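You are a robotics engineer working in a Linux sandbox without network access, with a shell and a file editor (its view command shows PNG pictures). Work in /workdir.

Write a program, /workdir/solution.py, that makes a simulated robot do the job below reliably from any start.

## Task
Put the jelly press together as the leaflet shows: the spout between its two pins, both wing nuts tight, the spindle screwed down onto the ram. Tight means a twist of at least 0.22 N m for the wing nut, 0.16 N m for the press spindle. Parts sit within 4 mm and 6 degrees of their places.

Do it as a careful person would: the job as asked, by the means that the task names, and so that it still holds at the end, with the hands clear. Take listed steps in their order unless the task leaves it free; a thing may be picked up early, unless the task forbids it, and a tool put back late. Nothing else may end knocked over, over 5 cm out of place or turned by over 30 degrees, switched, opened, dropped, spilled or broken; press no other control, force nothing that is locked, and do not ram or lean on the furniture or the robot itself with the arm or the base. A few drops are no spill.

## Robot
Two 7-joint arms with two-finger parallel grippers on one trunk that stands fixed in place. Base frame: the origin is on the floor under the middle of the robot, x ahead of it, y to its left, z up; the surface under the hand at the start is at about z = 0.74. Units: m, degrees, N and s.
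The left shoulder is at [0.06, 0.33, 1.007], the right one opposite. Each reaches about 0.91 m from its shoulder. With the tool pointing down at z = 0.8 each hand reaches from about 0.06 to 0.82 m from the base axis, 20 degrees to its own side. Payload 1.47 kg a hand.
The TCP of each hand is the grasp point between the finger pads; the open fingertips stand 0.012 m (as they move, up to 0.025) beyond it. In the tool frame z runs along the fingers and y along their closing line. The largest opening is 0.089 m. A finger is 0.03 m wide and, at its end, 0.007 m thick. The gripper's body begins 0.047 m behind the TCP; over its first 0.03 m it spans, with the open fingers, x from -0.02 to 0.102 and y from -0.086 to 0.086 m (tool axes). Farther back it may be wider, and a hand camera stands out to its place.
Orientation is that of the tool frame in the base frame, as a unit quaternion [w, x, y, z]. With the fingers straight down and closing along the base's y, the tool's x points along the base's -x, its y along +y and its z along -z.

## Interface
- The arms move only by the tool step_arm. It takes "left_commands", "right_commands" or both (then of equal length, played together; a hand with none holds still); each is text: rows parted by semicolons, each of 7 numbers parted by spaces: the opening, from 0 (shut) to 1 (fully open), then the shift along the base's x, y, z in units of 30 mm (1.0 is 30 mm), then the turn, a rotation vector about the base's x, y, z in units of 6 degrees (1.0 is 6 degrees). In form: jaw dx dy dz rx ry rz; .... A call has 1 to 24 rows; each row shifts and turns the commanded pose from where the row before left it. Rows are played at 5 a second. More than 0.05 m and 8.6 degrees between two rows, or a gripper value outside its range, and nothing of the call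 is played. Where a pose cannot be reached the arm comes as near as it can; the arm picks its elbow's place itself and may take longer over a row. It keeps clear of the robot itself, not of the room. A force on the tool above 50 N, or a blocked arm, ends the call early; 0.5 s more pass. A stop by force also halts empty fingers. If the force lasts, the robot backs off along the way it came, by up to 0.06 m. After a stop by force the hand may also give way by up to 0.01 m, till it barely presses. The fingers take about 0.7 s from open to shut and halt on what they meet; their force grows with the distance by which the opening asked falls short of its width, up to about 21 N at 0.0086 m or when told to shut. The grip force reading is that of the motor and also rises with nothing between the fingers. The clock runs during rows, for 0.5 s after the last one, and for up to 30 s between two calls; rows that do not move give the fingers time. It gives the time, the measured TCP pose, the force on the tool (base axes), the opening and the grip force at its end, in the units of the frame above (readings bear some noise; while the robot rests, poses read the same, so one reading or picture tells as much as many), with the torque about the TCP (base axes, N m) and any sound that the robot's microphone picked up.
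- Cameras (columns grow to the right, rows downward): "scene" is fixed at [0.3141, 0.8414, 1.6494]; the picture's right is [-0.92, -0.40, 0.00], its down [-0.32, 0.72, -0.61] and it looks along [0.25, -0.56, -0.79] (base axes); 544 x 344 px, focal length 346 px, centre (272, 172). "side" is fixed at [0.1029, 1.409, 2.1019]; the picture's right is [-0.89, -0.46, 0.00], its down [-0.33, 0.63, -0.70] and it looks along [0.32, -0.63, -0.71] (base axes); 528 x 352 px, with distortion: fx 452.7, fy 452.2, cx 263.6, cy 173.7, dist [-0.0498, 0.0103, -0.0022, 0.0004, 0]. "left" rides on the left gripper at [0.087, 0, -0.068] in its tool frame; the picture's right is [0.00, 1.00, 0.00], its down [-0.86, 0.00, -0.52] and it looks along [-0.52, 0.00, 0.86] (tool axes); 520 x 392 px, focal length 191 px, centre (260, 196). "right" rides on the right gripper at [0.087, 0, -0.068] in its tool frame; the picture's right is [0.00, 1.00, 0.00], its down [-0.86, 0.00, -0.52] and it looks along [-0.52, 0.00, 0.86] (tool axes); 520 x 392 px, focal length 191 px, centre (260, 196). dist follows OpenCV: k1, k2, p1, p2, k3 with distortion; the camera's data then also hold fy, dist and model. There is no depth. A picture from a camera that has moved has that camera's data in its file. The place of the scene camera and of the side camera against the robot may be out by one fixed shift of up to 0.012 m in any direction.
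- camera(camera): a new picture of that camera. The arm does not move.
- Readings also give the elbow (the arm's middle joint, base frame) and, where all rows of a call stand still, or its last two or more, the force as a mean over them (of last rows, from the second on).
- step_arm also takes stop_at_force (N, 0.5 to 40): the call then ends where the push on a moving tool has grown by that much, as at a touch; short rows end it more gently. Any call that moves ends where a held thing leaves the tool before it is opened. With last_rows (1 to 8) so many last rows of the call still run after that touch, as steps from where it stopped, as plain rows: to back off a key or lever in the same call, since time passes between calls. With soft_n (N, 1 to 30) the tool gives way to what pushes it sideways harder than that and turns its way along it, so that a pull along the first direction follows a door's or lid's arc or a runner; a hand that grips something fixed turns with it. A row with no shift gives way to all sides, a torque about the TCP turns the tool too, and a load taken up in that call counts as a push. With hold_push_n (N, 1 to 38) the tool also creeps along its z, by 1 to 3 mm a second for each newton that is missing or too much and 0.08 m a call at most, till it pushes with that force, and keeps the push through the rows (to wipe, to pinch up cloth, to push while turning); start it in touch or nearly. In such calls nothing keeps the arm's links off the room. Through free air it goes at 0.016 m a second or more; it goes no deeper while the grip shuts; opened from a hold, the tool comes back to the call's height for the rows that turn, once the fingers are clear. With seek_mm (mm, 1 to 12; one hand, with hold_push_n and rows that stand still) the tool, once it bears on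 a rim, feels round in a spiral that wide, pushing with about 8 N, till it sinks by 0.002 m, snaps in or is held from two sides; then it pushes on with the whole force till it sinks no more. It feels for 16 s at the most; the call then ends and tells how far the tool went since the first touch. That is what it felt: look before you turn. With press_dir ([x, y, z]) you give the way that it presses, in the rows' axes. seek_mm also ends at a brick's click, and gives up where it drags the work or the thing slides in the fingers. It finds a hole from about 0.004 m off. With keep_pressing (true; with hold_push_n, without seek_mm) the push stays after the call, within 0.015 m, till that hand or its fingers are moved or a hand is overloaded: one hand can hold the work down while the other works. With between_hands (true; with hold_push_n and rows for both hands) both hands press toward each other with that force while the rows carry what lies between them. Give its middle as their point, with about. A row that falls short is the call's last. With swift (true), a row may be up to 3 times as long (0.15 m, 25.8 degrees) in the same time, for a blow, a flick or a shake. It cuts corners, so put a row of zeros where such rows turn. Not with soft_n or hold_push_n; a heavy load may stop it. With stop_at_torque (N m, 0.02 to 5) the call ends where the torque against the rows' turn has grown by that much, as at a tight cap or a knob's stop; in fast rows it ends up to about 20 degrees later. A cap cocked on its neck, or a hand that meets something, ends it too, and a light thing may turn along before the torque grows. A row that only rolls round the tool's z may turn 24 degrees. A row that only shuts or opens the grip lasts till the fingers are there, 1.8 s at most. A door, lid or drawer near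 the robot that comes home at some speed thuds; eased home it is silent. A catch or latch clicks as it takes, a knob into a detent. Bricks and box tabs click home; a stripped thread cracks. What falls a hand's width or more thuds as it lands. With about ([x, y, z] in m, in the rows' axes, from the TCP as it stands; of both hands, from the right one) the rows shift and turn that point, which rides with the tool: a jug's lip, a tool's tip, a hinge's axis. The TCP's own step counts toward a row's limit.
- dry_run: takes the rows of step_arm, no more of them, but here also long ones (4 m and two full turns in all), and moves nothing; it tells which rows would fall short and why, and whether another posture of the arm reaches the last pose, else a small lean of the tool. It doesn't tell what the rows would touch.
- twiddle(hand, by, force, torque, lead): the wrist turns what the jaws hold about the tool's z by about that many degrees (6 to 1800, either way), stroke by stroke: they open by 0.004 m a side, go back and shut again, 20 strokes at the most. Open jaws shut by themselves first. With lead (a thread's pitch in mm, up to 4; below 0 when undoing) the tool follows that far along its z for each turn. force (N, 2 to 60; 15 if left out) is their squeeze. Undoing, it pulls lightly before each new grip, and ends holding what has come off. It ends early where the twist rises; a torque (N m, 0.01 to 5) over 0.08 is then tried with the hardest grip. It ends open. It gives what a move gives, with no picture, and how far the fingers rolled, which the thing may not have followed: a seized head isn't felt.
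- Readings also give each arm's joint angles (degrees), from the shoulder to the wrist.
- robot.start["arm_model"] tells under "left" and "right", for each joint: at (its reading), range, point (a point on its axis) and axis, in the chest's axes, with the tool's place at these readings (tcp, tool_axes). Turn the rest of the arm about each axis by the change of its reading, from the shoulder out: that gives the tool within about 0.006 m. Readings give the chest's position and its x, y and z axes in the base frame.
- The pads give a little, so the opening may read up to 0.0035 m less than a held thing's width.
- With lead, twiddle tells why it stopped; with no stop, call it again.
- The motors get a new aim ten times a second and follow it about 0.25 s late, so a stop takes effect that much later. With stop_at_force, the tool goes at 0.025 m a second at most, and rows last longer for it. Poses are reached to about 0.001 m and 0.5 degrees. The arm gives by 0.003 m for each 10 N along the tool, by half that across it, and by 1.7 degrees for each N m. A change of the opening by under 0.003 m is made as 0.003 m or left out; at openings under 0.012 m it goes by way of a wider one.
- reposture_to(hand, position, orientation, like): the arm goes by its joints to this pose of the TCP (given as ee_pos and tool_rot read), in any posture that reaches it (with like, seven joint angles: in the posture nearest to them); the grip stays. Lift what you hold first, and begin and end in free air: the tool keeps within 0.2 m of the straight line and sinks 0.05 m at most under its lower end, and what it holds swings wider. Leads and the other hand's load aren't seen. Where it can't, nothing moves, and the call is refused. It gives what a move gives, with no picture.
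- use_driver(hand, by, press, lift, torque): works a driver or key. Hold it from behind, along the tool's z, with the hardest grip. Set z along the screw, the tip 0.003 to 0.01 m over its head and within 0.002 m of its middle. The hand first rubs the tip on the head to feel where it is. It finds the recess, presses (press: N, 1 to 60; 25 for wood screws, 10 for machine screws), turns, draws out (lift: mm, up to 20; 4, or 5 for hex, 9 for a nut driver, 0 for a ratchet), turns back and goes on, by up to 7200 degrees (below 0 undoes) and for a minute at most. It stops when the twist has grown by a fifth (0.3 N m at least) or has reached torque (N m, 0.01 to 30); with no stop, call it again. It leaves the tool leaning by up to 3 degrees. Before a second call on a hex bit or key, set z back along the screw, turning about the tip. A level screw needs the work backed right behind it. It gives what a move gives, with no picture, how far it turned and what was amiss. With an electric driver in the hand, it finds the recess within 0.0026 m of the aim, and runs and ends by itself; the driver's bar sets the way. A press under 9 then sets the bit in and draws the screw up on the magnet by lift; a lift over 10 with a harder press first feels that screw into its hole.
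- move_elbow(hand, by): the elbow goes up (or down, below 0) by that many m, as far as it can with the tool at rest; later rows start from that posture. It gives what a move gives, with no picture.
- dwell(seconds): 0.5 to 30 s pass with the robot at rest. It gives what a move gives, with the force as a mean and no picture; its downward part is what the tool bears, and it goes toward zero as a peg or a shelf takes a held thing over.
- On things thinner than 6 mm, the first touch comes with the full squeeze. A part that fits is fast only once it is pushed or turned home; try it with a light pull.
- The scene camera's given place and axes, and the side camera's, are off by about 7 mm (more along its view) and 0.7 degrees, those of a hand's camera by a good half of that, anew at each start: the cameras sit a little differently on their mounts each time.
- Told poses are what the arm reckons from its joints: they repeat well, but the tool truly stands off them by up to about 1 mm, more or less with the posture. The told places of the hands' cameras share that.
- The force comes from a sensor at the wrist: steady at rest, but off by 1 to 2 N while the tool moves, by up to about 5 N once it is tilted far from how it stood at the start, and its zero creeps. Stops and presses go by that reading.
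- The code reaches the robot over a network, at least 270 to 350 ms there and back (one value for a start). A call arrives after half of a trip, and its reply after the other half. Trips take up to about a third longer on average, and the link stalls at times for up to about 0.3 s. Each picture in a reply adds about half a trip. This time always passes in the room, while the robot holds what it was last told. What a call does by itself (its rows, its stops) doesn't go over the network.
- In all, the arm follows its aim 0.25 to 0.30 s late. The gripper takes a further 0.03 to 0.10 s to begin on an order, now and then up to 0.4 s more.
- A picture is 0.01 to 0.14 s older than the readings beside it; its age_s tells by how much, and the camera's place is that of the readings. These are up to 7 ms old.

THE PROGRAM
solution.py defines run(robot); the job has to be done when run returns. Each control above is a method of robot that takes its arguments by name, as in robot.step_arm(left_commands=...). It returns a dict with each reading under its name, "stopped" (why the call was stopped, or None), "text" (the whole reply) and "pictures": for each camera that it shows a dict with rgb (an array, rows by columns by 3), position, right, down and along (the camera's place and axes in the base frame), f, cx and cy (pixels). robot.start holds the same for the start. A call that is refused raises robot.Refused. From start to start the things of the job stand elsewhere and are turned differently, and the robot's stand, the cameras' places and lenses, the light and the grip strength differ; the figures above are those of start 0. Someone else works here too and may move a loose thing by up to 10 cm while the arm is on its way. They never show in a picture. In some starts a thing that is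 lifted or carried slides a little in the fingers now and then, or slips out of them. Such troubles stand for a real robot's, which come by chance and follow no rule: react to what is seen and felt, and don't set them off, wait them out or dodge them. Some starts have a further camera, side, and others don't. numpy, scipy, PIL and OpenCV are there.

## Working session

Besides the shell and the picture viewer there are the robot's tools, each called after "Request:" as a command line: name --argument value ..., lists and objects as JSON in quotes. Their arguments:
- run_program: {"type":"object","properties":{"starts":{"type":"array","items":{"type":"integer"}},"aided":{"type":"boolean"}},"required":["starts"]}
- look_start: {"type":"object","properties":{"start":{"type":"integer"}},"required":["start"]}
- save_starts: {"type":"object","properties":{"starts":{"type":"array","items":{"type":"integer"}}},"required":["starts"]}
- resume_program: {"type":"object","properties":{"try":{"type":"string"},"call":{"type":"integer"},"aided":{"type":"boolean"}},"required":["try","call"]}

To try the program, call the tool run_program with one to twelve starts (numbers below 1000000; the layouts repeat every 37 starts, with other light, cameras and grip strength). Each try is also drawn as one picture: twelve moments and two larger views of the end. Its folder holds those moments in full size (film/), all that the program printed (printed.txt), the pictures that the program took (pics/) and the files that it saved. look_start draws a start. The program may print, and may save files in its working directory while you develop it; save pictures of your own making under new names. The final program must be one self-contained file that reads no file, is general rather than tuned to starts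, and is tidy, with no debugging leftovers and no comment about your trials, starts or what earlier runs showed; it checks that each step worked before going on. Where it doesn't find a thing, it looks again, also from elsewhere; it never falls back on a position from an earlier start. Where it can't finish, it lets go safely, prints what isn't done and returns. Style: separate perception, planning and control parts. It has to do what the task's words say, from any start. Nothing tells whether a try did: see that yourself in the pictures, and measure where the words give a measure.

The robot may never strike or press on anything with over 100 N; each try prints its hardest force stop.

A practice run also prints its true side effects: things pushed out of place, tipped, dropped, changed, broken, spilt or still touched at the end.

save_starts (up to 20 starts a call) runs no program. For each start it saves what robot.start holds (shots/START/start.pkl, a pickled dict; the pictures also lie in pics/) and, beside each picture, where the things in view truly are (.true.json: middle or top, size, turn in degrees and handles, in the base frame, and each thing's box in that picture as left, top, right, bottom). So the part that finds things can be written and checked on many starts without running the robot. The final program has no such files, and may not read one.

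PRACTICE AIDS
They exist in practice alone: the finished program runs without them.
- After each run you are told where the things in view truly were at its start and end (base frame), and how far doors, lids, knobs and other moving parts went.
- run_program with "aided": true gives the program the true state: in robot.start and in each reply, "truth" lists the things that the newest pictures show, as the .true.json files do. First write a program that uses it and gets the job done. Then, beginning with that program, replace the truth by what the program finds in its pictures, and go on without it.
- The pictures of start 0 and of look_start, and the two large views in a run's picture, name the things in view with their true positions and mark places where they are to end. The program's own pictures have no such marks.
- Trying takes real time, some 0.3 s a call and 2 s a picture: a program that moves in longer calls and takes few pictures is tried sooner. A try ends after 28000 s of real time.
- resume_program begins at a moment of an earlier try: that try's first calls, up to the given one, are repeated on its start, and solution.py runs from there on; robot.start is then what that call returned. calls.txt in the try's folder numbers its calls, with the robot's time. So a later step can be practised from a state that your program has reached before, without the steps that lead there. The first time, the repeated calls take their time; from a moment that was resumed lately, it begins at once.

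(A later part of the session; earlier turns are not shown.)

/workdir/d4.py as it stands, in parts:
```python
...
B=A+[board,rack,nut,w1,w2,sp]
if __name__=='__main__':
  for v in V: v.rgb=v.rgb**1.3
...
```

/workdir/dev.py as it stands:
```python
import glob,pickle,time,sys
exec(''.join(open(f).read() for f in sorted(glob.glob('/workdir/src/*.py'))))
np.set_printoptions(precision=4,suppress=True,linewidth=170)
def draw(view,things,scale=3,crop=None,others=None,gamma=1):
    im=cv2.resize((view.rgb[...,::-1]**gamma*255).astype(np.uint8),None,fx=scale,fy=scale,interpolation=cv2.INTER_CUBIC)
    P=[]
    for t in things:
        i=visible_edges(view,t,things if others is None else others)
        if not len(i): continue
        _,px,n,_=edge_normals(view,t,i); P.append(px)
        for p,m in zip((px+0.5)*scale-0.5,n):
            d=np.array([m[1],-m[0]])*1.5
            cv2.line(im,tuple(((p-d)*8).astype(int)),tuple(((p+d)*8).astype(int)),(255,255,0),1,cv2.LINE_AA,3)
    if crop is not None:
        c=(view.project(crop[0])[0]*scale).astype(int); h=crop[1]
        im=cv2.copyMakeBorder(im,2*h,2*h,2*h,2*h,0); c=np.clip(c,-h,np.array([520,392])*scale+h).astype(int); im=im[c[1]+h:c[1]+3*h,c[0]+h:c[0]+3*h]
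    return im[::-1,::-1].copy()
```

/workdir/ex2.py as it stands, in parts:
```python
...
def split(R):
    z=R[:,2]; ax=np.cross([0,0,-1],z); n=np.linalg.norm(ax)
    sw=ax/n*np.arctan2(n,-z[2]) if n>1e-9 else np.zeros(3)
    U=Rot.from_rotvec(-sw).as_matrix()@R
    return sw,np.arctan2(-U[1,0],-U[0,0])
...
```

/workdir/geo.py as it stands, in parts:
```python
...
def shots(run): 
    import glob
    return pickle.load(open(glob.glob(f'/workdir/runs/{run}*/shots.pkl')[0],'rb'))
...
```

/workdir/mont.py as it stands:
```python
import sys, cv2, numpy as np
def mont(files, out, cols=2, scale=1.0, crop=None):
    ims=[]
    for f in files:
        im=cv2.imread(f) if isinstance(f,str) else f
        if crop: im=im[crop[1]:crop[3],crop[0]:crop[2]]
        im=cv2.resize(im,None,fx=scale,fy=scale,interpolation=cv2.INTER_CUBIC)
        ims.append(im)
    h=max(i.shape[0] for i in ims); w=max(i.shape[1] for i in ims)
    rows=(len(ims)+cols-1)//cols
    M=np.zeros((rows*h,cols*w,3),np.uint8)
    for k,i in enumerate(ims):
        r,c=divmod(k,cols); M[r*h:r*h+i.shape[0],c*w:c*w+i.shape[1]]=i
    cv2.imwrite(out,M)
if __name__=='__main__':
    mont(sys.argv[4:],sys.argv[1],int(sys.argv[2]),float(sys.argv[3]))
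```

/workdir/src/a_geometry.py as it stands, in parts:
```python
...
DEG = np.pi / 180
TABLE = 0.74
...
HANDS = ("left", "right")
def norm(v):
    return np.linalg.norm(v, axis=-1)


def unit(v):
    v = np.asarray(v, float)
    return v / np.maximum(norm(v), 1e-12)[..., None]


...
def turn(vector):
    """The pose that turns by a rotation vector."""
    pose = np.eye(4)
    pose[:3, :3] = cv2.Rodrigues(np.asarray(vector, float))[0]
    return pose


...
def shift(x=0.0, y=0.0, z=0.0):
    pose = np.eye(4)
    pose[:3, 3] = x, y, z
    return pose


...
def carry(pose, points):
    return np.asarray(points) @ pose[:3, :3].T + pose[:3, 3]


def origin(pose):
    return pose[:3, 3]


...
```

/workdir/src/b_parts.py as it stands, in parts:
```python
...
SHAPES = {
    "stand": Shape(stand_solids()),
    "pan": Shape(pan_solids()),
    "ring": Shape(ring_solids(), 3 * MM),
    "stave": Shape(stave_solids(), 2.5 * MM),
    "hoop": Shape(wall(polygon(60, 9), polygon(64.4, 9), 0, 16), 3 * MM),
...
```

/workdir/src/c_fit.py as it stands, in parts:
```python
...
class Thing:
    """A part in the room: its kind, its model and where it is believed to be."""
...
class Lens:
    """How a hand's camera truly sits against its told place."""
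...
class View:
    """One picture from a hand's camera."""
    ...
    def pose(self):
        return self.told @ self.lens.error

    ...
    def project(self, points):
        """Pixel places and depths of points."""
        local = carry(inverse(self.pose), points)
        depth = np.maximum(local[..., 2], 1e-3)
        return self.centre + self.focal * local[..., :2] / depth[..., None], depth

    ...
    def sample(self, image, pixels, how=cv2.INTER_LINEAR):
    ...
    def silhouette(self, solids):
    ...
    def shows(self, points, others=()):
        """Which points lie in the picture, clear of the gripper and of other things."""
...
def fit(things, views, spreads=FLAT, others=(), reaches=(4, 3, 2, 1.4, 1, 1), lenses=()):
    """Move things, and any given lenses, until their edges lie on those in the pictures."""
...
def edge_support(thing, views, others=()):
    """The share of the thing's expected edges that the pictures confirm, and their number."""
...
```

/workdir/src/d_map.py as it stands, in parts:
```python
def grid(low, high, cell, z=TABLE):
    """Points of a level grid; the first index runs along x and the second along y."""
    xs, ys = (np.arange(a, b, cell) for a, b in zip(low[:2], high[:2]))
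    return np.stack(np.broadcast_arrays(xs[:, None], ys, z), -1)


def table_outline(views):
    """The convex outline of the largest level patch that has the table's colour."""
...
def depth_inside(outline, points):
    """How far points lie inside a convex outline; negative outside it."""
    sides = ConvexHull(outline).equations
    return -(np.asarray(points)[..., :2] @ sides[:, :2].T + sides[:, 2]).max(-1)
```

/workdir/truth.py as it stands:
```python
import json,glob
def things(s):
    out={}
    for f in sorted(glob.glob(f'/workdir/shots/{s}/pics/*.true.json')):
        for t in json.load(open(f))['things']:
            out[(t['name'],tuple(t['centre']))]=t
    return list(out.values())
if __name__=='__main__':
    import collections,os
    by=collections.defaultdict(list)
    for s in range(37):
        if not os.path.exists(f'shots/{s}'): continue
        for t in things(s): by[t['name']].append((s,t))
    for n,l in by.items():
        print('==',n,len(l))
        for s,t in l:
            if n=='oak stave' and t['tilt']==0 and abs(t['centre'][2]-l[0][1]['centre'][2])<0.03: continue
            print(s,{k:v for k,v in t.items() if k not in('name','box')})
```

Request:
run_program --starts '[113,114,117,119,123,126,134,137,143,145,147,142]'

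```text
start 113: the program ran to its end; ended at 90 s after 35 calls; force stops 0; side effects: none; picture: runs/010_start113/film.png
truly, at the start (base frame, m): jelly press stand middle [0.669, 0.264, 0.835], turned -92.0 degrees; juice pan middle [0.54, 0.624, 0.75], turned -143.0 degrees; socket ring middle [0.777, 0.495, 0.749], turned -90.0 degrees; oak stave middle [0.46, 0.355, 0.787], turned -95.0 degrees; oak stave middle [0.621, 0.086, 0.787], turned 21.0 degrees; oak stave middle [0.473, -0.241, 0.787], turned -82.0 degrees; oak stave middle [0.45, 0.212, 0.787], turned 71.0 degrees; oak stave middle [0.523, -0.269, 0.787], turned -177.0 degrees; oak stave middle [0.442, -0.053, 0.787], turned -62.0 degrees; oak stave middle [0.453, 0.108, 0.787], turned -151.0 degrees; oak stave middle [0.512, -0.221, 0.787], turned -108.0 degrees; oak stave middle [0.431, 0.013, 0.787], turned -10.0 degrees; basket hoop middle [0.753, -0.003, 0.748], turned -46.0 degrees; wooden ram middle [0.818, 0.688, 0.788], turned 144.0 degrees; press yoke middle [0.509, 0.234, 0.751], turned -89.0 degrees; thick washer middle [0.601, -0.15, 0.758], turned -90.0 degrees
truly, at the end (base frame, m): jelly press stand middle [0.669, 0.264, 0.835], turned -92.0 degrees; juice pan middle [0.54, 0.624, 0.75], turned -143.0 degrees; socket ring middle [0.777, 0.495, 0.749], turned -90.0 degrees; oak stave middle [0.46, 0.355, 0.787], turned -95.0 degrees; oak stave middle [0.621, 0.086, 0.787], turned 21.0 degrees; oak stave middle [0.473, -0.241, 0.787], turned -82.0 degrees; oak stave middle [0.45, 0.212, 0.787], turned 71.0 degrees; oak stave middle [0.523, -0.269, 0.787], turned -177.0 degrees; oak stave middle [0.442, -0.053, 0.787], turned -62.0 degrees; oak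 stave middle [0.453, 0.108, 0.787], turned -151.0 degrees; oak stave middle [0.512, -0.221, 0.787], turned -108.0 degrees; oak stave middle [0.431, 0.013, 0.787], turned -10.0 degrees; basket hoop middle [0.753, -0.003, 0.748], turned -46.0 degrees; wooden ram middle [0.818, 0.688, 0.788], turned 144.0 degrees; press yoke middle [0.509, 0.234, 0.751], turned -89.0 degrees; thick washer middle [0.643, -0.15, 0.758], turned -90.0 degrees

start 114: the program ran to its end; ended at 90 s after 35 calls; force stops 0; side effects: none; picture: runs/010_start114/film.png
truly, at the start (base frame, m): jelly press stand middle [0.601, 0.251, 0.835], turned -6.0 degrees; juice pan middle [0.471, 0.534, 0.75], turned -87.0 degrees; socket ring middle [0.692, 0.496, 0.749], turned -81.0 degrees; oak stave middle [0.392, 0.03, 0.795], turned -91.0 degrees; oak stave middle [0.563, -0.073, 0.787], turned -1.0 degrees; oak stave middle [0.539, 0.09, 0.787], turned 40.0 degrees; oak stave middle [0.428, 0.266, 0.787], turned -99.0 degrees; oak stave middle [0.361, -0.194, 0.787], turned -106.0 degrees; oak stave middle [0.446, 0.092, 0.787], turned -75.0 degrees; oak stave middle [0.454, -0.283, 0.787], turned 151.0 degrees; oak stave middle [0.349, 0.087, 0.787], turned -63.0 degrees; oak stave middle [0.556, 0.027, 0.787], turned 85.0 degrees; basket hoop middle [0.684, 0.015, 0.748], turned -102.0 degrees; wooden ram middle [0.735, 0.732, 0.788], turned 106.0 degrees; press yoke middle [0.374, 0.256, 0.751], turned -84.0 degrees; thick washer middle [0.533, -0.152, 0.758], turned -92.0 degrees
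truly, at the end (base frame, m): jelly press stand middle [0.601, 0.251, 0.835], turned -6.0 degrees; juice pan middle [0.471, 0.534, 0.75], turned -87.0 degrees; socket ring middle [0.692, 0.496, 0.749], turned -81.0 degrees; oak stave middle [0.392, 0.03, 0.795], turned -91.0 degrees; oak stave middle [0.563, -0.073, 0.787], turned -1.0 degrees; oak stave middle [0.539, 0.09, 0.787], turned 40.0 degrees; oak stave middle [0.428, 0.266, 0.787], turned -99.0 degrees; oak stave middle [0.361, -0.194, 0.787], turned -106.0 degrees; oak stave middle [0.446, 0.092, 0.787], turned -75.0 degrees; oak stave middle [0.454, -0.283, 0.787], turned 151.0 degrees; oak stave middle [0.349, 0.087, 0.787], turned -63.0 degrees; oak stave middle [0.556, 0.027, 0.787], turned 85.0 degrees; basket hoop middle [0.684, 0.015, 0.748], turned -102.0 degrees; wooden ram middle [0.735, 0.732, 0.788], turned 106.0 degrees; press yoke middle [0.374, 0.256, 0.751], turned -84.0 degrees; thick washer middle [0.533, -0.152, 0.758], turned -92.0 degrees

start 117: the program ran to its end; ended at 93 s after 35 calls; force stops 0; side effects: none; picture: runs/010_start117/film.png
truly, at the start (base frame, m): jelly press stand middle [0.615, 0.25, 0.835], turned -90.0 degrees; juice pan middle [0.46, 0.546, 0.75], turned -141.0 degrees; socket ring middle [0.712, 0.478, 0.749], turned -86.0 degrees; oak stave middle [0.604, -0.001, 0.787], turned -142.0 degrees; oak stave middle [0.38, -0.053, 0.787], turned 96.0 degrees; oak stave middle [0.756, 0.268, 0.787], turned 94.0 degrees; oak stave middle [0.581, 0.053, 0.787], turned 4.0 degrees; oak stave middle [0.444, -0.07, 0.787], turned -175.0 degrees; oak stave middle [0.474, 0.244, 0.787], turned 94.0 degrees; oak stave middle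 [0.382, 0.062, 0.755], turned 104.0 degrees; oak stave middle [0.575, -0.23, 0.787], turned 0.0 degrees; oak stave middle [0.527, -0.29, 0.787], turned 122.0 degrees; basket hoop middle [0.723, 0.006, 0.748], turned -20.0 degrees; wooden ram middle [0.682, 0.696, 0.788], turned 57.0 degrees; press yoke middle [0.423, 0.247, 0.751], turned -93.0 degrees; thick washer middle [0.551, -0.14, 0.758], turned -90.0 degrees
truly, at the end (base frame, m): jelly press stand middle [0.615, 0.25, 0.835], turned -90.0 degrees; juice pan middle [0.46, 0.546, 0.75], turned -141.0 degrees; socket ring middle [0.712, 0.478, 0.749], turned -86.0 degrees; oak stave middle [0.604, -0.001, 0.787], turned -142.0 degrees; oak stave middle [0.38, -0.053, 0.787], turned 96.0 degrees; oak stave middle [0.756, 0.268, 0.787], turned 94.0 degrees; oak stave middle [0.581, 0.053, 0.787], turned 4.0 degrees; oak stave middle [0.444, -0.07, 0.787], turned -175.0 degrees; oak stave middle [0.474, 0.244, 0.787], turned 94.0 degrees; oak stave middle [0.382, 0.062, 0.755], turned 104.0 degrees; oak stave middle [0.575, -0.23, 0.787], turned 0.0 degrees; oak stave middle [0.527, -0.29, 0.787], turned 122.0 degrees; basket hoop middle [0.723, 0.006, 0.748], turned -20.0 degrees; wooden ram middle [0.682, 0.696, 0.788], turned 57.0 degrees; press yoke middle [0.423, 0.247, 0.751], turned -93.0 degrees; thick washer middle [0.551, -0.14, 0.758], turned -90.0 degrees

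start 119: the program ran to its end; ended at 91 s after 38 calls; force stops 0; side effects: none; picture: runs/010_start119/film.png
truly, at the start (base frame, m): jelly press stand middle [0.618, 0.148, 0.835], turned -91.0 degrees; juice pan middle [0.517, 0.404, 0.75], turned -92.0 degrees; socket ring middle [0.73, 0.397, 0.749], turned -175.0 degrees; oak stave middle [0.409, 0.059, 0.787], turned -79.0 degrees; oak stave middle [0.658, -0.356, 0.787], turned -65.0 degrees; oak stave middle [0.768, 0.219, 0.787], turned 98.0 degrees; oak stave middle [0.378, -0.185, 0.787], turned -152.0 degrees; oak stave middle [0.39, 0.109, 0.787], turned -51.0 degrees; oak stave middle [0.812, -0.016, 0.787], turned -40.0 degrees; oak stave middle [0.616, -0.006, 0.755], turned 33.0 degrees; oak stave middle [0.545, -0.316, 0.787], turned 16.0 degrees; oak stave middle [0.816, -0.249, 0.787], turned 170.0 degrees; basket hoop middle [0.667, -0.095, 0.748], turned -90.0 degrees; wooden ram middle [0.765, 0.605, 0.788], turned 111.0 degrees; press yoke middle [0.462, 0.136, 0.751], turned -90.0 degrees; thick washer middle [0.551, -0.25, 0.758], turned -90.0 degrees
truly, at the end (base frame, m): jelly press stand middle [0.618, 0.148, 0.835], turned -91.0 degrees; juice pan middle [0.517, 0.404, 0.75], turned -92.0 degrees; socket ring middle [0.73, 0.397, 0.749], turned -175.0 degrees; oak stave middle [0.409, 0.059, 0.787], turned -79.0 degrees; oak stave middle [0.658, -0.356, 0.787], turned -65.0 degrees; oak stave middle [0.768, 0.219, 0.787], turned 98.0 degrees; oak stave middle [0.378, -0.185, 0.787], turned -152.0 degrees; oak stave middle [0.39, 0.109, 0.787], turned -51.0 degrees; oak stave middle [0.812, -0.016, 0.787], turned -40.0 degrees; oak stave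 middle [0.616, -0.006, 0.755], turned 33.0 degrees; oak stave middle [0.545, -0.316, 0.787], turned 16.0 degrees; oak stave middle [0.816, -0.249, 0.787], turned 170.0 degrees; basket hoop middle [0.667, -0.095, 0.748], turned -90.0 degrees; wooden ram middle [0.765, 0.605, 0.788], turned 111.0 degrees; press yoke middle [0.462, 0.136, 0.751], turned -90.0 degrees; thick washer middle [0.551, -0.25, 0.758], turned -90.0 degrees

start 123: the program ran to its end; ended at 80 s after 33 calls; force stops 0; side effects: none; picture: runs/010_start123/film.png
truly, at the start (base frame, m): jelly press stand middle [0.652, 0.113, 0.835], turned 90.0 degrees; juice pan middle [0.534, 0.403, 0.75], turned 98.0 degrees; socket ring middle [0.748, 0.399, 0.749], turned -4.0 degrees; oak stave middle [0.395, 0.175, 0.787], turned -74.0 degrees; oak stave middle [0.387, -0.032, 0.787], turned 76.0 degrees; oak stave middle [0.523, -0.118, 0.795], turned -85.0 degrees; oak stave middle [0.564, -0.101, 0.787], turned -178.0 degrees; oak stave middle [0.572, -0.217, 0.787], turned -34.0 degrees; oak stave middle [0.79, -0.215, 0.787], turned -93.0 degrees; oak stave middle [0.554, -0.427, 0.787], turned -137.0 degrees; oak stave middle [0.404, -0.289, 0.787], turned -99.0 degrees; oak stave middle [0.434, -0.03, 0.787], turned 68.0 degrees; basket hoop middle [0.69, -0.131, 0.748], turned -85.0 degrees; wooden ram middle [0.811, 0.599, 0.788], turned 173.0 degrees; press yoke middle [0.459, 0.14, 0.751], turned -81.0 degrees; thick washer middle [0.589, -0.32, 0.758], turned -90.0 degrees
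truly, at the end (base frame, m): jelly press stand middle [0.652, 0.113, 0.835], turned 90.0 degrees; juice pan middle [0.534, 0.403, 0.75], turned 98.0 degrees; socket ring middle [0.748, 0.399, 0.749], turned -4.0 degrees; oak stave middle [0.395, 0.175, 0.787], turned -74.0 degrees; oak stave middle [0.387, -0.032, 0.787], turned 76.0 degrees; oak stave middle [0.523, -0.118, 0.795], turned -85.0 degrees; oak stave middle [0.564, -0.101, 0.787], turned -178.0 degrees; oak stave middle [0.572, -0.217, 0.787], turned -34.0 degrees; oak stave middle [0.79, -0.215, 0.787], turned -93.0 degrees; oak stave middle [0.554, -0.427, 0.787], turned -137.0 degrees; oak stave middle [0.404, -0.289, 0.787], turned -99.0 degrees; oak stave middle [0.434, -0.03, 0.787], turned 68.0 degrees; basket hoop middle [0.69, -0.131, 0.748], turned -85.0 degrees; wooden ram middle [0.811, 0.599, 0.788], turned 173.0 degrees; press yoke middle [0.459, 0.14, 0.751], turned -81.0 degrees; thick washer middle [0.589, -0.32, 0.758], turned -90.0 degrees

start 126: the program ran to its end; ended at 85 s after 34 calls; force stops 0; side effects: none; picture: runs/010_start126/film.png
truly, at the start (base frame, m): jelly press stand middle [0.61, 0.156, 0.835], turned -99.0 degrees; juice pan middle [0.454, 0.472, 0.75], turned -82.0 degrees; socket ring middle [0.687, 0.4, 0.749], turned -91.0 degrees; oak stave middle [0.439, -0.382, 0.787], turned -179.0 degrees; oak stave middle [0.345, -0.162, 0.787], turned -78.0 degrees; oak stave middle [0.647, -0.373, 0.787], turned 148.0 degrees; oak stave middle [0.338, -0.007, 0.787], turned -93.0 degrees; oak stave middle [0.332, -0.1, 0.787], turned -119.0 degrees; oak stave middle [0.528, -0.049, 0.787], turned 62.0 degrees; oak stave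 middle [0.482, -0.363, 0.787], turned -62.0 degrees; oak stave middle [0.387, -0.337, 0.787], turned -120.0 degrees; oak stave middle [0.448, 0.126, 0.787], turned 101.0 degrees; basket hoop middle [0.65, -0.105, 0.748], turned 65.0 degrees; wooden ram middle [0.683, 0.595, 0.788], turned 47.0 degrees; press yoke middle [0.375, 0.158, 0.751], turned -92.0 degrees; thick washer middle [0.501, -0.25, 0.758], turned -90.0 degrees
truly, at the end (base frame, m): jelly press stand middle [0.61, 0.156, 0.835], turned -99.0 degrees; juice pan middle [0.454, 0.472, 0.75], turned -82.0 degrees; socket ring middle [0.687, 0.4, 0.749], turned -91.0 degrees; oak stave middle [0.439, -0.382, 0.787], turned -179.0 degrees; oak stave middle [0.345, -0.162, 0.787], turned -78.0 degrees; oak stave middle [0.647, -0.373, 0.787], turned 148.0 degrees; oak stave middle [0.338, -0.007, 0.787], turned -93.0 degrees; oak stave middle [0.332, -0.1, 0.787], turned -119.0 degrees; oak stave middle [0.528, -0.049, 0.787], turned 62.0 degrees; oak stave middle [0.482, -0.363, 0.787], turned -62.0 degrees; oak stave middle [0.387, -0.337, 0.787], turned -120.0 degrees; oak stave middle [0.448, 0.126, 0.787], turned 101.0 degrees; basket hoop middle [0.65, -0.105, 0.748], turned 65.0 degrees; wooden ram middle [0.683, 0.595, 0.788], turned 47.0 degrees; press yoke middle [0.375, 0.158, 0.751], turned -92.0 degrees; thick washer middle [0.501, -0.25, 0.758], turned -90.0 degrees

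start 134: the program ran to its end; ended at 81 s after 31 calls; force stops 0; side effects: none; picture: runs/010_start134/film.png
truly, at the start (base frame, m): jelly press stand middle [0.665, 0.1, 0.835], turned -90.0 degrees; juice pan middle [0.549, 0.366, 0.75], turned 91.0 degrees; socket ring middle [0.797, 0.365, 0.749], turned -89.0 degrees; oak stave middle [0.426, -0.235, 0.787], turned 129.0 degrees; oak stave middle [0.519, -0.053, 0.787], turned -178.0 degrees; oak stave middle [0.585, -0.104, 0.795], turned -90.0 degrees; oak stave middle [0.471, -0.055, 0.787], turned 176.0 degrees; oak stave middle [0.618, -0.247, 0.746], turned 87.0 degrees; oak stave middle [0.834, 0.064, 0.787], turned 126.0 degrees; oak stave middle [0.587, -0.414, 0.787], turned 178.0 degrees; oak stave middle [0.51, -0.409, 0.787], turned -6.0 degrees; oak stave middle [0.669, -0.383, 0.787], turned -142.0 degrees; basket hoop middle [0.75, -0.141, 0.748], turned -82.0 degrees; wooden ram middle [0.655, 0.572, 0.788], turned -11.0 degrees; press yoke middle [0.473, 0.118, 0.751], turned -79.0 degrees; thick washer middle [0.601, -0.3, 0.758], turned -90.0 degrees
truly, at the end (base frame, m): jelly press stand middle [0.665, 0.1, 0.835], turned -90.0 degrees; juice pan middle [0.549, 0.366, 0.75], turned 91.0 degrees; socket ring middle [0.797, 0.365, 0.749], turned -89.0 degrees; oak stave middle [0.426, -0.235, 0.787], turned 129.0 degrees; oak stave middle [0.519, -0.053, 0.787], turned -178.0 degrees; oak stave middle [0.585, -0.104, 0.795], turned -90.0 degrees; oak stave middle [0.471, -0.055, 0.787], turned 176.0 degrees; oak stave middle [0.618, -0.247, 0.746], turned 87.0 degrees; oak stave middle [0.834, 0.064, 0.787], turned 126.0 degrees; oak stave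 middle [0.587, -0.414, 0.787], turned 178.0 degrees; oak stave middle [0.51, -0.409, 0.787], turned -6.0 degrees; oak stave middle [0.669, -0.383, 0.787], turned -142.0 degrees; basket hoop middle [0.75, -0.141, 0.748], turned -82.0 degrees; wooden ram middle [0.655, 0.572, 0.788], turned -11.0 degrees; press yoke middle [0.473, 0.118, 0.751], turned -79.0 degrees; thick washer middle [0.601, -0.3, 0.758], turned -90.0 degrees

start 137: the program ran to its end; ended at 88 s after 35 calls; force stops 0; side effects: none; picture: runs/010_start137/film.png
truly, at the start (base frame, m): jelly press stand middle [0.649, 0.271, 0.835], turned -173.0 degrees; juice pan middle [0.465, 0.537, 0.75], turned -4.0 degrees; socket ring middle [0.667, 0.495, 0.749], turned -79.0 degrees; oak stave middle [0.376, 0.028, 0.787], turned 65.0 degrees; oak stave middle [0.394, -0.109, 0.755], turned -97.0 degrees; oak stave middle [0.475, 0.198, 0.787], turned 91.0 degrees; oak stave middle [0.575, -0.242, 0.787], turned -33.0 degrees; oak stave middle [0.56, 0.101, 0.787], turned -172.0 degrees; oak stave middle [0.787, -0.17, 0.787], turned -14.0 degrees; oak stave middle [0.592, -0.077, 0.787], turned -173.0 degrees; oak stave middle [0.391, 0.165, 0.787], turned 108.0 degrees; oak stave middle [0.389, 0.098, 0.787], turned 177.0 degrees; basket hoop middle [0.698, -0.007, 0.748], turned 4.0 degrees; wooden ram middle [0.676, 0.656, 0.788], turned -157.0 degrees; press yoke middle [0.435, 0.25, 0.751], turned -90.0 degrees; thick washer middle [0.565, -0.149, 0.758], turned -91.0 degrees
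truly, at the end (base frame, m): jelly press stand middle [0.649, 0.271, 0.835], turned -173.0 degrees; juice pan middle [0.465, 0.537, 0.75], turned -4.0 degrees; socket ring middle [0.667, 0.495, 0.749], turned -79.0 degrees; oak stave middle [0.376, 0.028, 0.787], turned 65.0 degrees; oak stave middle [0.394, -0.109, 0.755], turned -97.0 degrees; oak stave middle [0.475, 0.198, 0.787], turned 91.0 degrees; oak stave middle [0.575, -0.242, 0.787], turned -33.0 degrees; oak stave middle [0.56, 0.101, 0.787], turned -172.0 degrees; oak stave middle [0.787, -0.17, 0.787], turned -14.0 degrees; oak stave middle [0.592, -0.077, 0.787], turned -173.0 degrees; oak stave middle [0.391, 0.165, 0.787], turned 108.0 degrees; oak stave middle [0.389, 0.098, 0.787], turned 177.0 degrees; basket hoop middle [0.698, -0.007, 0.748], turned 4.0 degrees; wooden ram middle [0.676, 0.656, 0.788], turned -157.0 degrees; press yoke middle [0.435, 0.25, 0.751], turned -90.0 degrees; thick washer middle [0.565, -0.149, 0.758], turned -91.0 degrees

start 143: the program ran to its end; ended at 94 s after 35 calls; force stops 0; side effects: none; picture: runs/010_start143/film.png
truly, at the start (base frame, m): jelly press stand middle [0.648, 0.268, 0.835], turned -88.0 degrees; juice pan middle [0.525, 0.629, 0.75], turned -151.0 degrees; socket ring middle [0.804, 0.515, 0.749], turned -87.0 degrees; oak stave middle [0.502, 0.12, 0.787], turned -161.0 degrees; oak stave middle [0.446, -0.047, 0.787], turned -41.0 degrees; oak stave middle [0.684, 0.07, 0.787], turned 0.0 degrees; oak stave middle [0.615, -0.256, 0.787], turned -17.0 degrees; oak stave middle [0.648, -0.027, 0.787], turned -91.0 degrees; oak stave middle [0.608, -0.124, 0.76], turned 179.0 degrees; oak stave middle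 [0.443, 0.111, 0.787], turned -58.0 degrees; oak stave middle [0.426, 0.03, 0.787], turned -12.0 degrees; oak stave middle [0.431, -0.165, 0.787], turned -176.0 degrees; basket hoop middle [0.805, -0.002, 0.748], turned 177.0 degrees; wooden ram middle [0.814, 0.68, 0.788], turned -138.0 degrees; press yoke middle [0.465, 0.276, 0.751], turned -92.0 degrees; thick washer middle [0.643, -0.15, 0.758], turned -90.0 degrees
truly, at the end (base frame, m): jelly press stand middle [0.648, 0.268, 0.835], turned -88.0 degrees; juice pan middle [0.525, 0.629, 0.75], turned -151.0 degrees; socket ring middle [0.804, 0.515, 0.749], turned -87.0 degrees; oak stave middle [0.502, 0.12, 0.787], turned -161.0 degrees; oak stave middle [0.446, -0.047, 0.787], turned -41.0 degrees; oak stave middle [0.684, 0.07, 0.787], turned 0.0 degrees; oak stave middle [0.615, -0.256, 0.787], turned -17.0 degrees; oak stave middle [0.648, -0.027, 0.787], turned -91.0 degrees; oak stave middle [0.608, -0.124, 0.76], turned 179.0 degrees; oak stave middle [0.443, 0.111, 0.787], turned -58.0 degrees; oak stave middle [0.426, 0.03, 0.787], turned -12.0 degrees; oak stave middle [0.431, -0.165, 0.787], turned -176.0 degrees; basket hoop middle [0.805, -0.002, 0.748], turned 177.0 degrees; wooden ram middle [0.814, 0.68, 0.788], turned -138.0 degrees; press yoke middle [0.465, 0.276, 0.751], turned -92.0 degrees; thick washer middle [0.643, -0.15, 0.758], turned -90.0 degrees

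start 145: the program ran to its end; ended at 77 s after 33 calls; force stops 0; side effects: none; picture: runs/010_start145/film.png
truly, at the start (base frame, m): jelly press stand middle [0.616, 0.128, 0.835], turned -90.0 degrees; juice pan middle [0.492, 0.439, 0.75], turned -89.0 degrees; socket ring middle [0.699, 0.452, 0.749], turned -101.0 degrees; oak stave middle [0.384, -0.198, 0.787], turned -123.0 degrees; oak stave middle [0.502, 0.299, 0.787], turned 23.0 degrees; oak stave middle [0.461, 0.152, 0.787], turned 66.0 degrees; oak stave middle [0.521, -0.203, 0.751], turned 83.0 degrees; oak stave middle [0.397, -0.32, 0.787], turned -9.0 degrees; oak stave middle [0.759, 0.118, 0.787], turned 74.0 degrees; oak stave middle [0.473, 0.089, 0.787], turned 169.0 degrees; oak stave middle [0.446, -0.37, 0.787], turned -54.0 degrees; oak stave middle [0.59, -0.33, 0.787], turned -128.0 degrees; basket hoop middle [0.722, -0.114, 0.748], turned 95.0 degrees; wooden ram middle [0.69, 0.675, 0.788], turned 154.0 degrees; press yoke middle [0.39, 0.159, 0.751], turned -84.0 degrees; thick washer middle [0.553, -0.252, 0.758], turned -90.0 degrees
truly, at the end (base frame, m): jelly press stand middle [0.616, 0.128, 0.835], turned -90.0 degrees; juice pan middle [0.492, 0.439, 0.75], turned -89.0 degrees; socket ring middle [0.699, 0.452, 0.749], turned -101.0 degrees; oak stave middle [0.384, -0.198, 0.787], turned -123.0 degrees; oak stave middle [0.502, 0.299, 0.787], turned 23.0 degrees; oak stave middle [0.461, 0.152, 0.787], turned 66.0 degrees; oak stave middle [0.521, -0.203, 0.751], turned 83.0 degrees; oak stave middle [0.397, -0.32, 0.787], turned -9.0 degrees; oak stave middle [0.759, 0.118, 0.787], turned 74.0 degrees; oak stave middle [0.473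, 0.089, 0.787], turned 169.0 degrees; oak stave middle [0.446, -0.37, 0.787], turned -54.0 degrees; oak stave middle [0.59, -0.33, 0.787], turned -128.0 degrees; basket hoop middle [0.722, -0.114, 0.748], turned 95.0 degrees; wooden ram middle [0.69, 0.675, 0.788], turned 154.0 degrees; press yoke middle [0.39, 0.159, 0.751], turned -84.0 degrees; thick washer middle [0.553, -0.252, 0.758], turned -90.0 degrees

start 147: the program ran to its end; ended at 83 s after 35 calls; force stops 0; side effects: none; picture: runs/010_start147/film.png
truly, at the start (base frame, m): jelly press stand middle [0.598, 0.09, 0.835], turned -98.0 degrees; juice pan middle [0.53, 0.469, 0.75], turned -4.0 degrees; socket ring middle [0.726, 0.358, 0.749], turned -80.0 degrees; oak stave middle [0.395, -0.232, 0.787], turned 16.0 degrees; oak stave middle [0.605, -0.194, 0.746], turned 41.0 degrees; oak stave middle [0.397, -0.092, 0.787], turned 82.0 degrees; oak stave middle [0.607, -0.393, 0.787], turned -144.0 degrees; oak stave middle [0.761, -0.393, 0.787], turned 32.0 degrees; oak stave middle [0.418, -0.018, 0.787], turned 120.0 degrees; oak stave middle [0.462, -0.404, 0.787], turned -47.0 degrees; oak stave middle [0.39, -0.181, 0.787], turned 56.0 degrees; oak stave middle [0.535, -0.196, 0.795], turned -90.0 degrees; basket hoop middle [0.69, -0.157, 0.748], turned -90.0 degrees; wooden ram middle [0.777, 0.541, 0.788], turned 161.0 degrees; press yoke middle [0.439, 0.17, 0.751], turned -90.0 degrees; thick washer middle [0.551, -0.3, 0.758], turned -90.0 degrees
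truly, at the end (base frame, m): jelly press stand middle [0.598, 0.09, 0.835], turned -98.0 degrees; juice pan middle [0.53, 0.469, 0.75], turned -4.0 degrees; socket ring middle [0.726, 0.358, 0.749], turned -80.0 degrees; oak stave middle [0.395, -0.232, 0.787], turned 16.0 degrees; oak stave middle [0.605, -0.194, 0.746], turned 41.0 degrees; oak stave middle [0.397, -0.092, 0.787], turned 82.0 degrees; oak stave middle [0.607, -0.393, 0.787], turned -144.0 degrees; oak stave middle [0.761, -0.393, 0.787], turned 32.0 degrees; oak stave middle [0.418, -0.018, 0.787], turned 120.0 degrees; oak stave middle [0.462, -0.404, 0.787], turned -47.0 degrees; oak stave middle [0.39, -0.181, 0.787], turned 56.0 degrees; oak stave middle [0.535, -0.196, 0.795], turned -90.0 degrees; basket hoop middle [0.69, -0.157, 0.748], turned -90.0 degrees; wooden ram middle [0.777, 0.541, 0.788], turned 161.0 degrees; press yoke middle [0.439, 0.17, 0.751], turned -90.0 degrees; thick washer middle [0.551, -0.3, 0.758], turned -90.0 degrees

start 142: the program ran to its end; ended at 82 s after 34 calls; force stops 0; side effects: none; picture: runs/010_start142/film.png
truly, at the start (base frame, m): jelly press stand middle [0.665, 0.3, 0.835], turned -90.0 degrees; juice pan middle [0.543, 0.596, 0.75], turned -84.0 degrees; socket ring middle [0.785, 0.583, 0.749], turned -85.0 degrees; oak stave middle [0.487, 0.088, 0.795], turned -86.0 degrees; oak stave middle [0.51, 0.16, 0.787], turned 79.0 degrees; oak stave middle [0.598, 0.143, 0.787], turned 2.0 degrees; oak stave middle [0.445, 0.156, 0.787], turned 78.0 degrees; oak stave middle [0.498, -0.214, 0.787], turned -79.0 degrees; oak stave middle [0.436, -0.213, 0.787], turned -78.0 degrees; oak stave middle [0.65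, -0.041, 0.787], turned 172.0 degrees; oak stave middle [0.538, -0.199, 0.787], turned -83.0 degrees; oak stave middle [0.721, -0.022, 0.787], turned 0.0 degrees; basket hoop middle [0.723, 0.073, 0.748], turned -92.0 degrees; wooden ram middle [0.81, 0.781, 0.788], turned 0.0 degrees; press yoke middle [0.474, 0.328, 0.751], turned -91.0 degrees; thick washer middle [0.601, -0.1, 0.758], turned -90.0 degrees
truly, at the end (base frame, m): jelly press stand middle [0.665, 0.3, 0.835], turned -90.0 degrees; juice pan middle [0.543, 0.596, 0.75], turned -84.0 degrees; socket ring middle [0.785, 0.583, 0.749], turned -85.0 degrees; oak stave middle [0.487, 0.088, 0.795], turned -86.0 degrees; oak stave middle [0.51, 0.16, 0.787], turned 79.0 degrees; oak stave middle [0.598, 0.143, 0.787], turned 2.0 degrees; oak stave middle [0.445, 0.156, 0.787], turned 78.0 degrees; oak stave middle [0.498, -0.214, 0.787], turned -79.0 degrees; oak stave middle [0.436, -0.213, 0.787], turned -78.0 degrees; oak stave middle [0.65, -0.041, 0.787], turned 172.0 degrees; oak stave middle [0.538, -0.199, 0.787], turned -83.0 degrees; oak stave middle [0.721, -0.022, 0.787], turned 0.0 degrees; basket hoop middle [0.723, 0.073, 0.748], turned -92.0 degrees; wooden ram middle [0.81, 0.781, 0.788], turned 0.0 degrees; press yoke middle [0.474, 0.328, 0.751], turned -91.0 degrees; thick washer middle [0.601, -0.1, 0.758], turned -90.0 degrees
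```

```bash
cd /workdir
cat > data.py <<'E'
from dev import *
from truth import things as truth_things
from mont import mont
NAMES={'jelly press stand':'stand','juice pan':'pan','socket ring':'ring','oak stave':'stave','basket hoop':'hoop','wooden ram':'ram','press yoke':'yoke','thick washer':'washer'}
def from_truth(t):
    k=NAMES.get(t['name'])
    if k is None: return None
    yaw=(t['yaw']-(90 if k in('pan','ring','hoop') else 0))*DEG
    sh=SHAPES[k]; R=turn(Z*yaw); p=np.array(t['centre'])-carry(R,sh.middle)
    if abs(p[2]-TABLE)<0.002: p[2]=TABLE
    th=Thing(k,shift(*p)@R); th.t=t; return th
def truth(layout): return [x for x in map(from_truth,truth_things(layout%37)) if x]
def runs(pat='0[01][90]'): return sorted(glob.glob(f'/workdir/runs/{pat}_start*'))
def num(d): return int(d.split('start')[-1])
def load(d):
    L={h:Lens() for h in HANDS}
    return [View(s,L[s['cam']],s.get('opening',0.0888)) for s in pickle.load(open(d+'/shots.pkl','rb'))],L
E
cat > t3.py <<'E'
from data import *
out={}
for d in runs():
    V,L=load(d); T=[t for t in truth(num(d)) if t.t['tilt']==0]
    T0=[t.pose.copy() for t in T]; t0=time.time()
    big=[t for t in T if t.kind not in('stave','washer')]
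    fit(big,V,others=T,lenses=list(L.values()),reaches=(4,3,2,1.4,1,1))
    fit([t for t in T if t.kind in('stave','washer')],V,others=T,reaches=(2,1.4,1))
    E=np.array([origin(t.pose)-origin(p) for t,p in zip(T,T0)])[:,:2]*1e3
    print(num(d),len(V),'%.1fs'%(time.time()-t0),'err',E.mean(0).round(1),E.std(0).round(2),[(origin(l.error)*1e3).round(1) for l in L.values()],' '.join('%.2f'%edge_support(t,V,T)[0] for t in T))
    out[d]=({h:l.error for h,l in L.items()},[(t.kind,t.pose) for t in T])
pickle.dump(out,open('t3.pkl','wb'))
E
python t3.py
```

```text
111 15 2.0s err [-0.1 -0.5] [0.26 0.37] [array([-3.7,  2.1,  3. ]), array([-1.3,  0.3,  3.8])] 0.46 0.61 0.70 0.67 0.69 0.61 0.66 0.69 0.65 0.63 0.68 0.65 0.66 0.69 0.80 0.68
125 16 1.8s err [0.9 0.4] [0.58 0.49] [array([-0.5, -0.5, -1.5]), array([-1.6, -1.4, -1.2])] 0.39 0.46 0.63 0.57 0.55 0.56 0.56 0.55 0.60 0.62 0.57 0.55 0.57 0.60 0.66 0.73
113 15 1.7s err [0.5 0.5] [0.4  0.46] [array([ 3.7, -5.4, -0.3]), array([ 2.3, -2.6,  2.6])] 0.45 0.49 0.54 0.61 0.63 0.70 0.61 0.66 0.66 0.64 0.67 0.65 0.62 0.51 0.59 0.65
114 15 1.7s err [ 0.1 -0.3] [0.38 0.74] [array([-1.1,  0.9, -1.8]), array([-0.1, -1.2,  3. ])] 0.41 0.37 0.52 0.45 0.42 0.48 0.43 0.49 0.45 0.47 0.48 0.46 0.43 0.55 0.42 0.40
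117 15 1.6s err [-0.2 -0.4] [0.35 0.46] [array([-2. , -0.9,  3.6]), array([ 1.1,  1.4, -2.1])] 0.50 0.54 0.70 0.58 0.61 0.66 0.63 0.55 0.59 0.58 0.49 0.55 0.68 0.67 0.58
119 16 1.8s err [-0.2  0.3] [0.46 0.85] [array([-1.7,  4.5,  0.9]), array([-2.1,  0.5, -1. ])] 0.45 0.47 0.56 0.60 0.52 0.54 0.59 0.60 0.48 0.51 0.41 0.54 0.63 0.63 0.64
123 15 1.6s err [0.7 0.7] [0.45 1.04] [array([ 0.7, -1.4, -4.1]), array([-1.9, -0.1, -1.2])] 0.42 0.48 0.67 0.60 0.60 0.51 0.54 0.55 0.49 0.60 0.60 0.59 0.54 0.54 0.71 0.59
126 15 1.6s err [-0.1 -0.4] [0.86 0.86] [array([-5.5, -0.2, -0.5]), array([-1.2,  2.5, -1.7])] 0.38 0.16 0.46 0.54 0.53 0.45 0.49 0.52 0.46 0.52 0.51 0.45 0.45 0.37 0.43 0.57
134 14 1.5s err [-0.1 -0.4] [0.39 0.43] [array([-1.4,  2.4, -6.3]), array([-2.1,  2.5, -0.4])] 0.44 0.53 0.75 0.57 0.62 0.57 0.63 0.68 0.50 0.54 0.59 0.66 0.76 0.75 0.62
137 15 1.7s err [1.2 0.1] [0.72 0.47] [array([-3.8,  1.1, -0.9]), array([ 0.2, -1. , -2.6])] 0.38 0.29 0.50 0.43 0.41 0.41 0.49 0.36 0.46 0.42 0.44 0.44 0.48 0.42 0.55
142 15 1.7s err [-0.1 -0.4] [0.6  0.75] [array([ 1.5,  0.1, -0.4]), array([-2. ,  1.7,  0.9])] 0.46 0.37 0.54 0.55 0.64 0.62 0.57 0.60 0.66 0.53 0.62 0.58 0.61 0.68 0.59 0.67
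143 15 1.6s err [0.2 0.9] [0.37 0.48] [array([-3. , -1.8, -1.6]), array([ 0.3, -1.1,  1.4])] 0.52 0.61 0.77 0.75 0.73 0.72 0.71 0.75 0.76 0.75 0.72 0.71 0.72 0.84 0.72
145 15 1.6s err [ 0.7 -0.6] [0.53 0.36] [array([ 1.5,  0.8, -6. ]), array([ 0.7, -1.5, -2.2])] 0.48 0.44 0.77 0.66 0.75 0.70 0.72 0.70 0.74 0.71 0.69 0.72 0.76 0.82 0.66
147 16 1.7s err [0.6 0.1] [0.35 0.57] [array([-1.2,  0.8, -5.7]), array([ 2.7, -0.6,  0.5])] 0.41 0.61 0.69 0.57 0.60 0.46 0.43 0.59 0.54 0.57 0.50 0.59 0.62 0.70 0.56
```

```bash
cd /workdir; cat > t4.py <<'E'
from data import *
F=pickle.load(open('t3.pkl','rb')); C={}
def tones_of(v,t,T,sel=None):
    f=t.shape.faces; P=carry(t.pose,f.points[:600]); N=f.normals[:600]@t.pose[:3,:3].T
    ok=(np.sum(unit(v.eye-P)*N,1)>0.25)&(norm(P-v.eye)<0.65)&(P[:,2]>TABLE+0.001)
    if sel is not None: ok&=sel(f.points[:600])
    P=P[ok]; 
    if not len(P): return np.zeros((0,3))
    P=P[v.shows(P,T)]; px=v.project(P)[0]
    m=cv2.erode(v.silhouette([carry(t.pose,s) for s in t.shape.solids]),np.ones((3,3),np.uint8))
    px=px[v.sample(m,px,cv2.INTER_NEAREST)>0]
    return v.sample(v.tones,px)
if __name__=='__main__':
  for d,(E,P) in F.items():
    V,L=load(d)
    for h in L: L[h].error=E[h]
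    T=[Thing(k,p) for k,p in P]; o=table_outline(V)
    for v in V:
        for t in T:
            sel={'stand':lambda p:p[:,2]<0.0325,'ram':lambda p:p[:,2]<0.085,'yoke':lambda p:np.abs(p[:,0])>0.016}.get(t.kind)
            C.setdefault(t.kind,[]).append(tones_of(v,t,T,sel))
        G=grid(o.min(0),o.max(0),0.02).reshape(-1,3); G=G[(depth_inside(o,G)>0.03)&(norm(G-v.eye)<0.6)]
        st=T[0].middle; G=G[(G[:,0]<st[0]+0.12)&(G[:,1]>st[1]-0.1)]; G=G[v.shows(G,T)]
        C.setdefault('table',[]).append(v.sample(v.tones,v.project(G)[0]))
  C={k:np.vstack(x) for k,x in C.items()}; pickle.dump(C,open('t4.pkl','wb'))
  ims=[]
  for a,b,ra,rb in((1,2,(-1.2,1.6),(-0.9,0.9)),(1,0,(-1.2,1.6),(-2.8,0.8)),(2,0,(-0.9,0.9),(-2.8,0.8))):
    im=np.zeros((600,600,3),np.uint8)
    for k,c in dict(table=(0,255,255),stand=(0,200,0),yoke=(0,200,0),pan=(255,255,255),ring=(255,100,0),stave=(0,140,255),hoop=(0,0,255),ram=(200,0,200),washer=(255,255,0)).items():
        x=C[k][np.random.permutation(len(C[k]))[:2500]]
        u=((x[:,a]-ra[0])/np.ptp(ra)*600).astype(int).clip(0,599); w=(600-(x[:,b]-rb[0])/np.ptp(rb)*600).astype(int).clip(0,599); im[w,u]=c
    for g in np.arange(-3,2,0.5):
        cv2.putText(im,str(g),(int((g-ra[0])/np.ptp(ra)*600),595),0,0.4,(200,200,200)); cv2.putText(im,str(g),(0,int(600-(g-rb[0])/np.ptp(rb)*600)),0,0.4,(200,200,200))
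    ims.append(im)
  mont(ims,'v/a.png',3)
E
python t4.py
```

```text
(no output)
```

View /workdir/v/a.png

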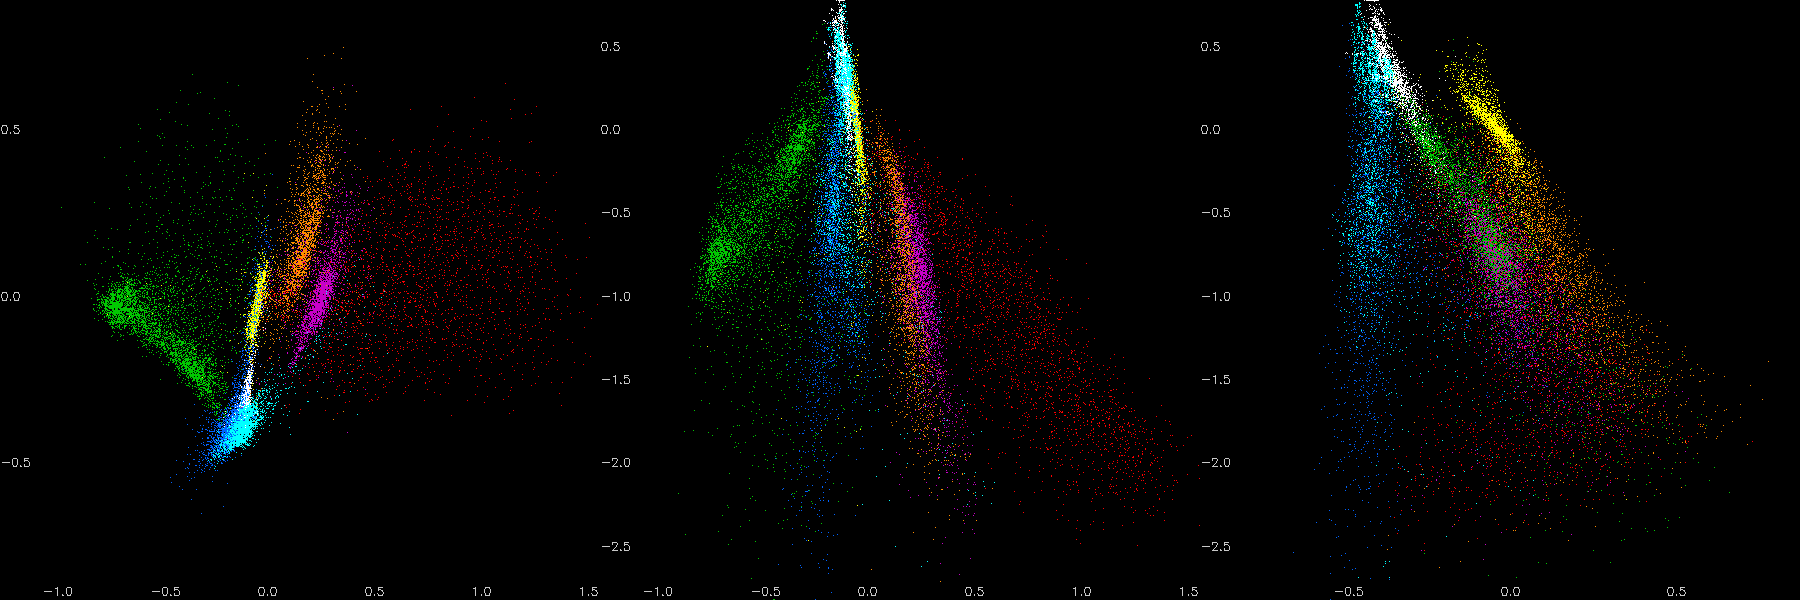

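```bash
cd /workdir; cat > t5.py <<'E'
import pickle,numpy as np
def fitpaint(x):
    w=np.ones(len(x))
    for _ in range(8):
        b=np.average(x[:,0],weights=w); sb=np.sqrt(np.average((x[:,0]-b)**2,weights=w))
        grow=1+0.5*np.minimum(x[:,0],0)**2; out=[b,sb]; m=((x[:,0]-b)/sb)**2
        for c in(1,2):
            k,a=np.polyfit(x[:,0],x[:,c],1,w=np.sqrt(w)/grow); r=(x[:,c]-a-k*x[:,0])/grow; s=np.sqrt(np.average(r**2,weights=w)); out+=[a,k,s]; m+=(r/s)**2
        w=(8+3)/(8+m)
    return tuple(round(float(v),3) for v in out)
if __name__=='__main__':
    C=pickle.load(open('t4.pkl','rb'))
    for k,x in C.items(): print(k,len(x),fitpaint(x))
E
python t5.py
```

```text
stand 29814 (-0.517, 0.362, -0.275, 0.432, 0.081, -0.229, -0.286, 0.03)
pan 28107 (0.345, 0.179, -0.033, -0.074, 0.015, -0.256, -0.195, 0.028)
ring 18004 (-0.621, 0.578, -0.099, 0.024, 0.035, -0.373, -0.045, 0.072)
stave 166966 (-0.805, 0.447, 0.123, -0.121, 0.034, -0.025, -0.267, 0.054)
hoop 17623 (-1.206, 0.532, 0.126, -0.515, 0.103, -0.136, -0.18, 0.079)
ram 13036 (-0.903, 0.342, 0.18, -0.129, 0.03, -0.172, -0.221, 0.042)
yoke 23578 (-0.478, 0.425, -0.308, 0.217, 0.115, -0.201, -0.293, 0.048)
washer 7286 (0.008, 0.487, -0.06, -0.014, 0.043, -0.376, -0.021, 0.036)
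table 32538 (0.024, 0.187, 0.001, -0.075, 0.012, -0.012, -0.232, 0.032)
```

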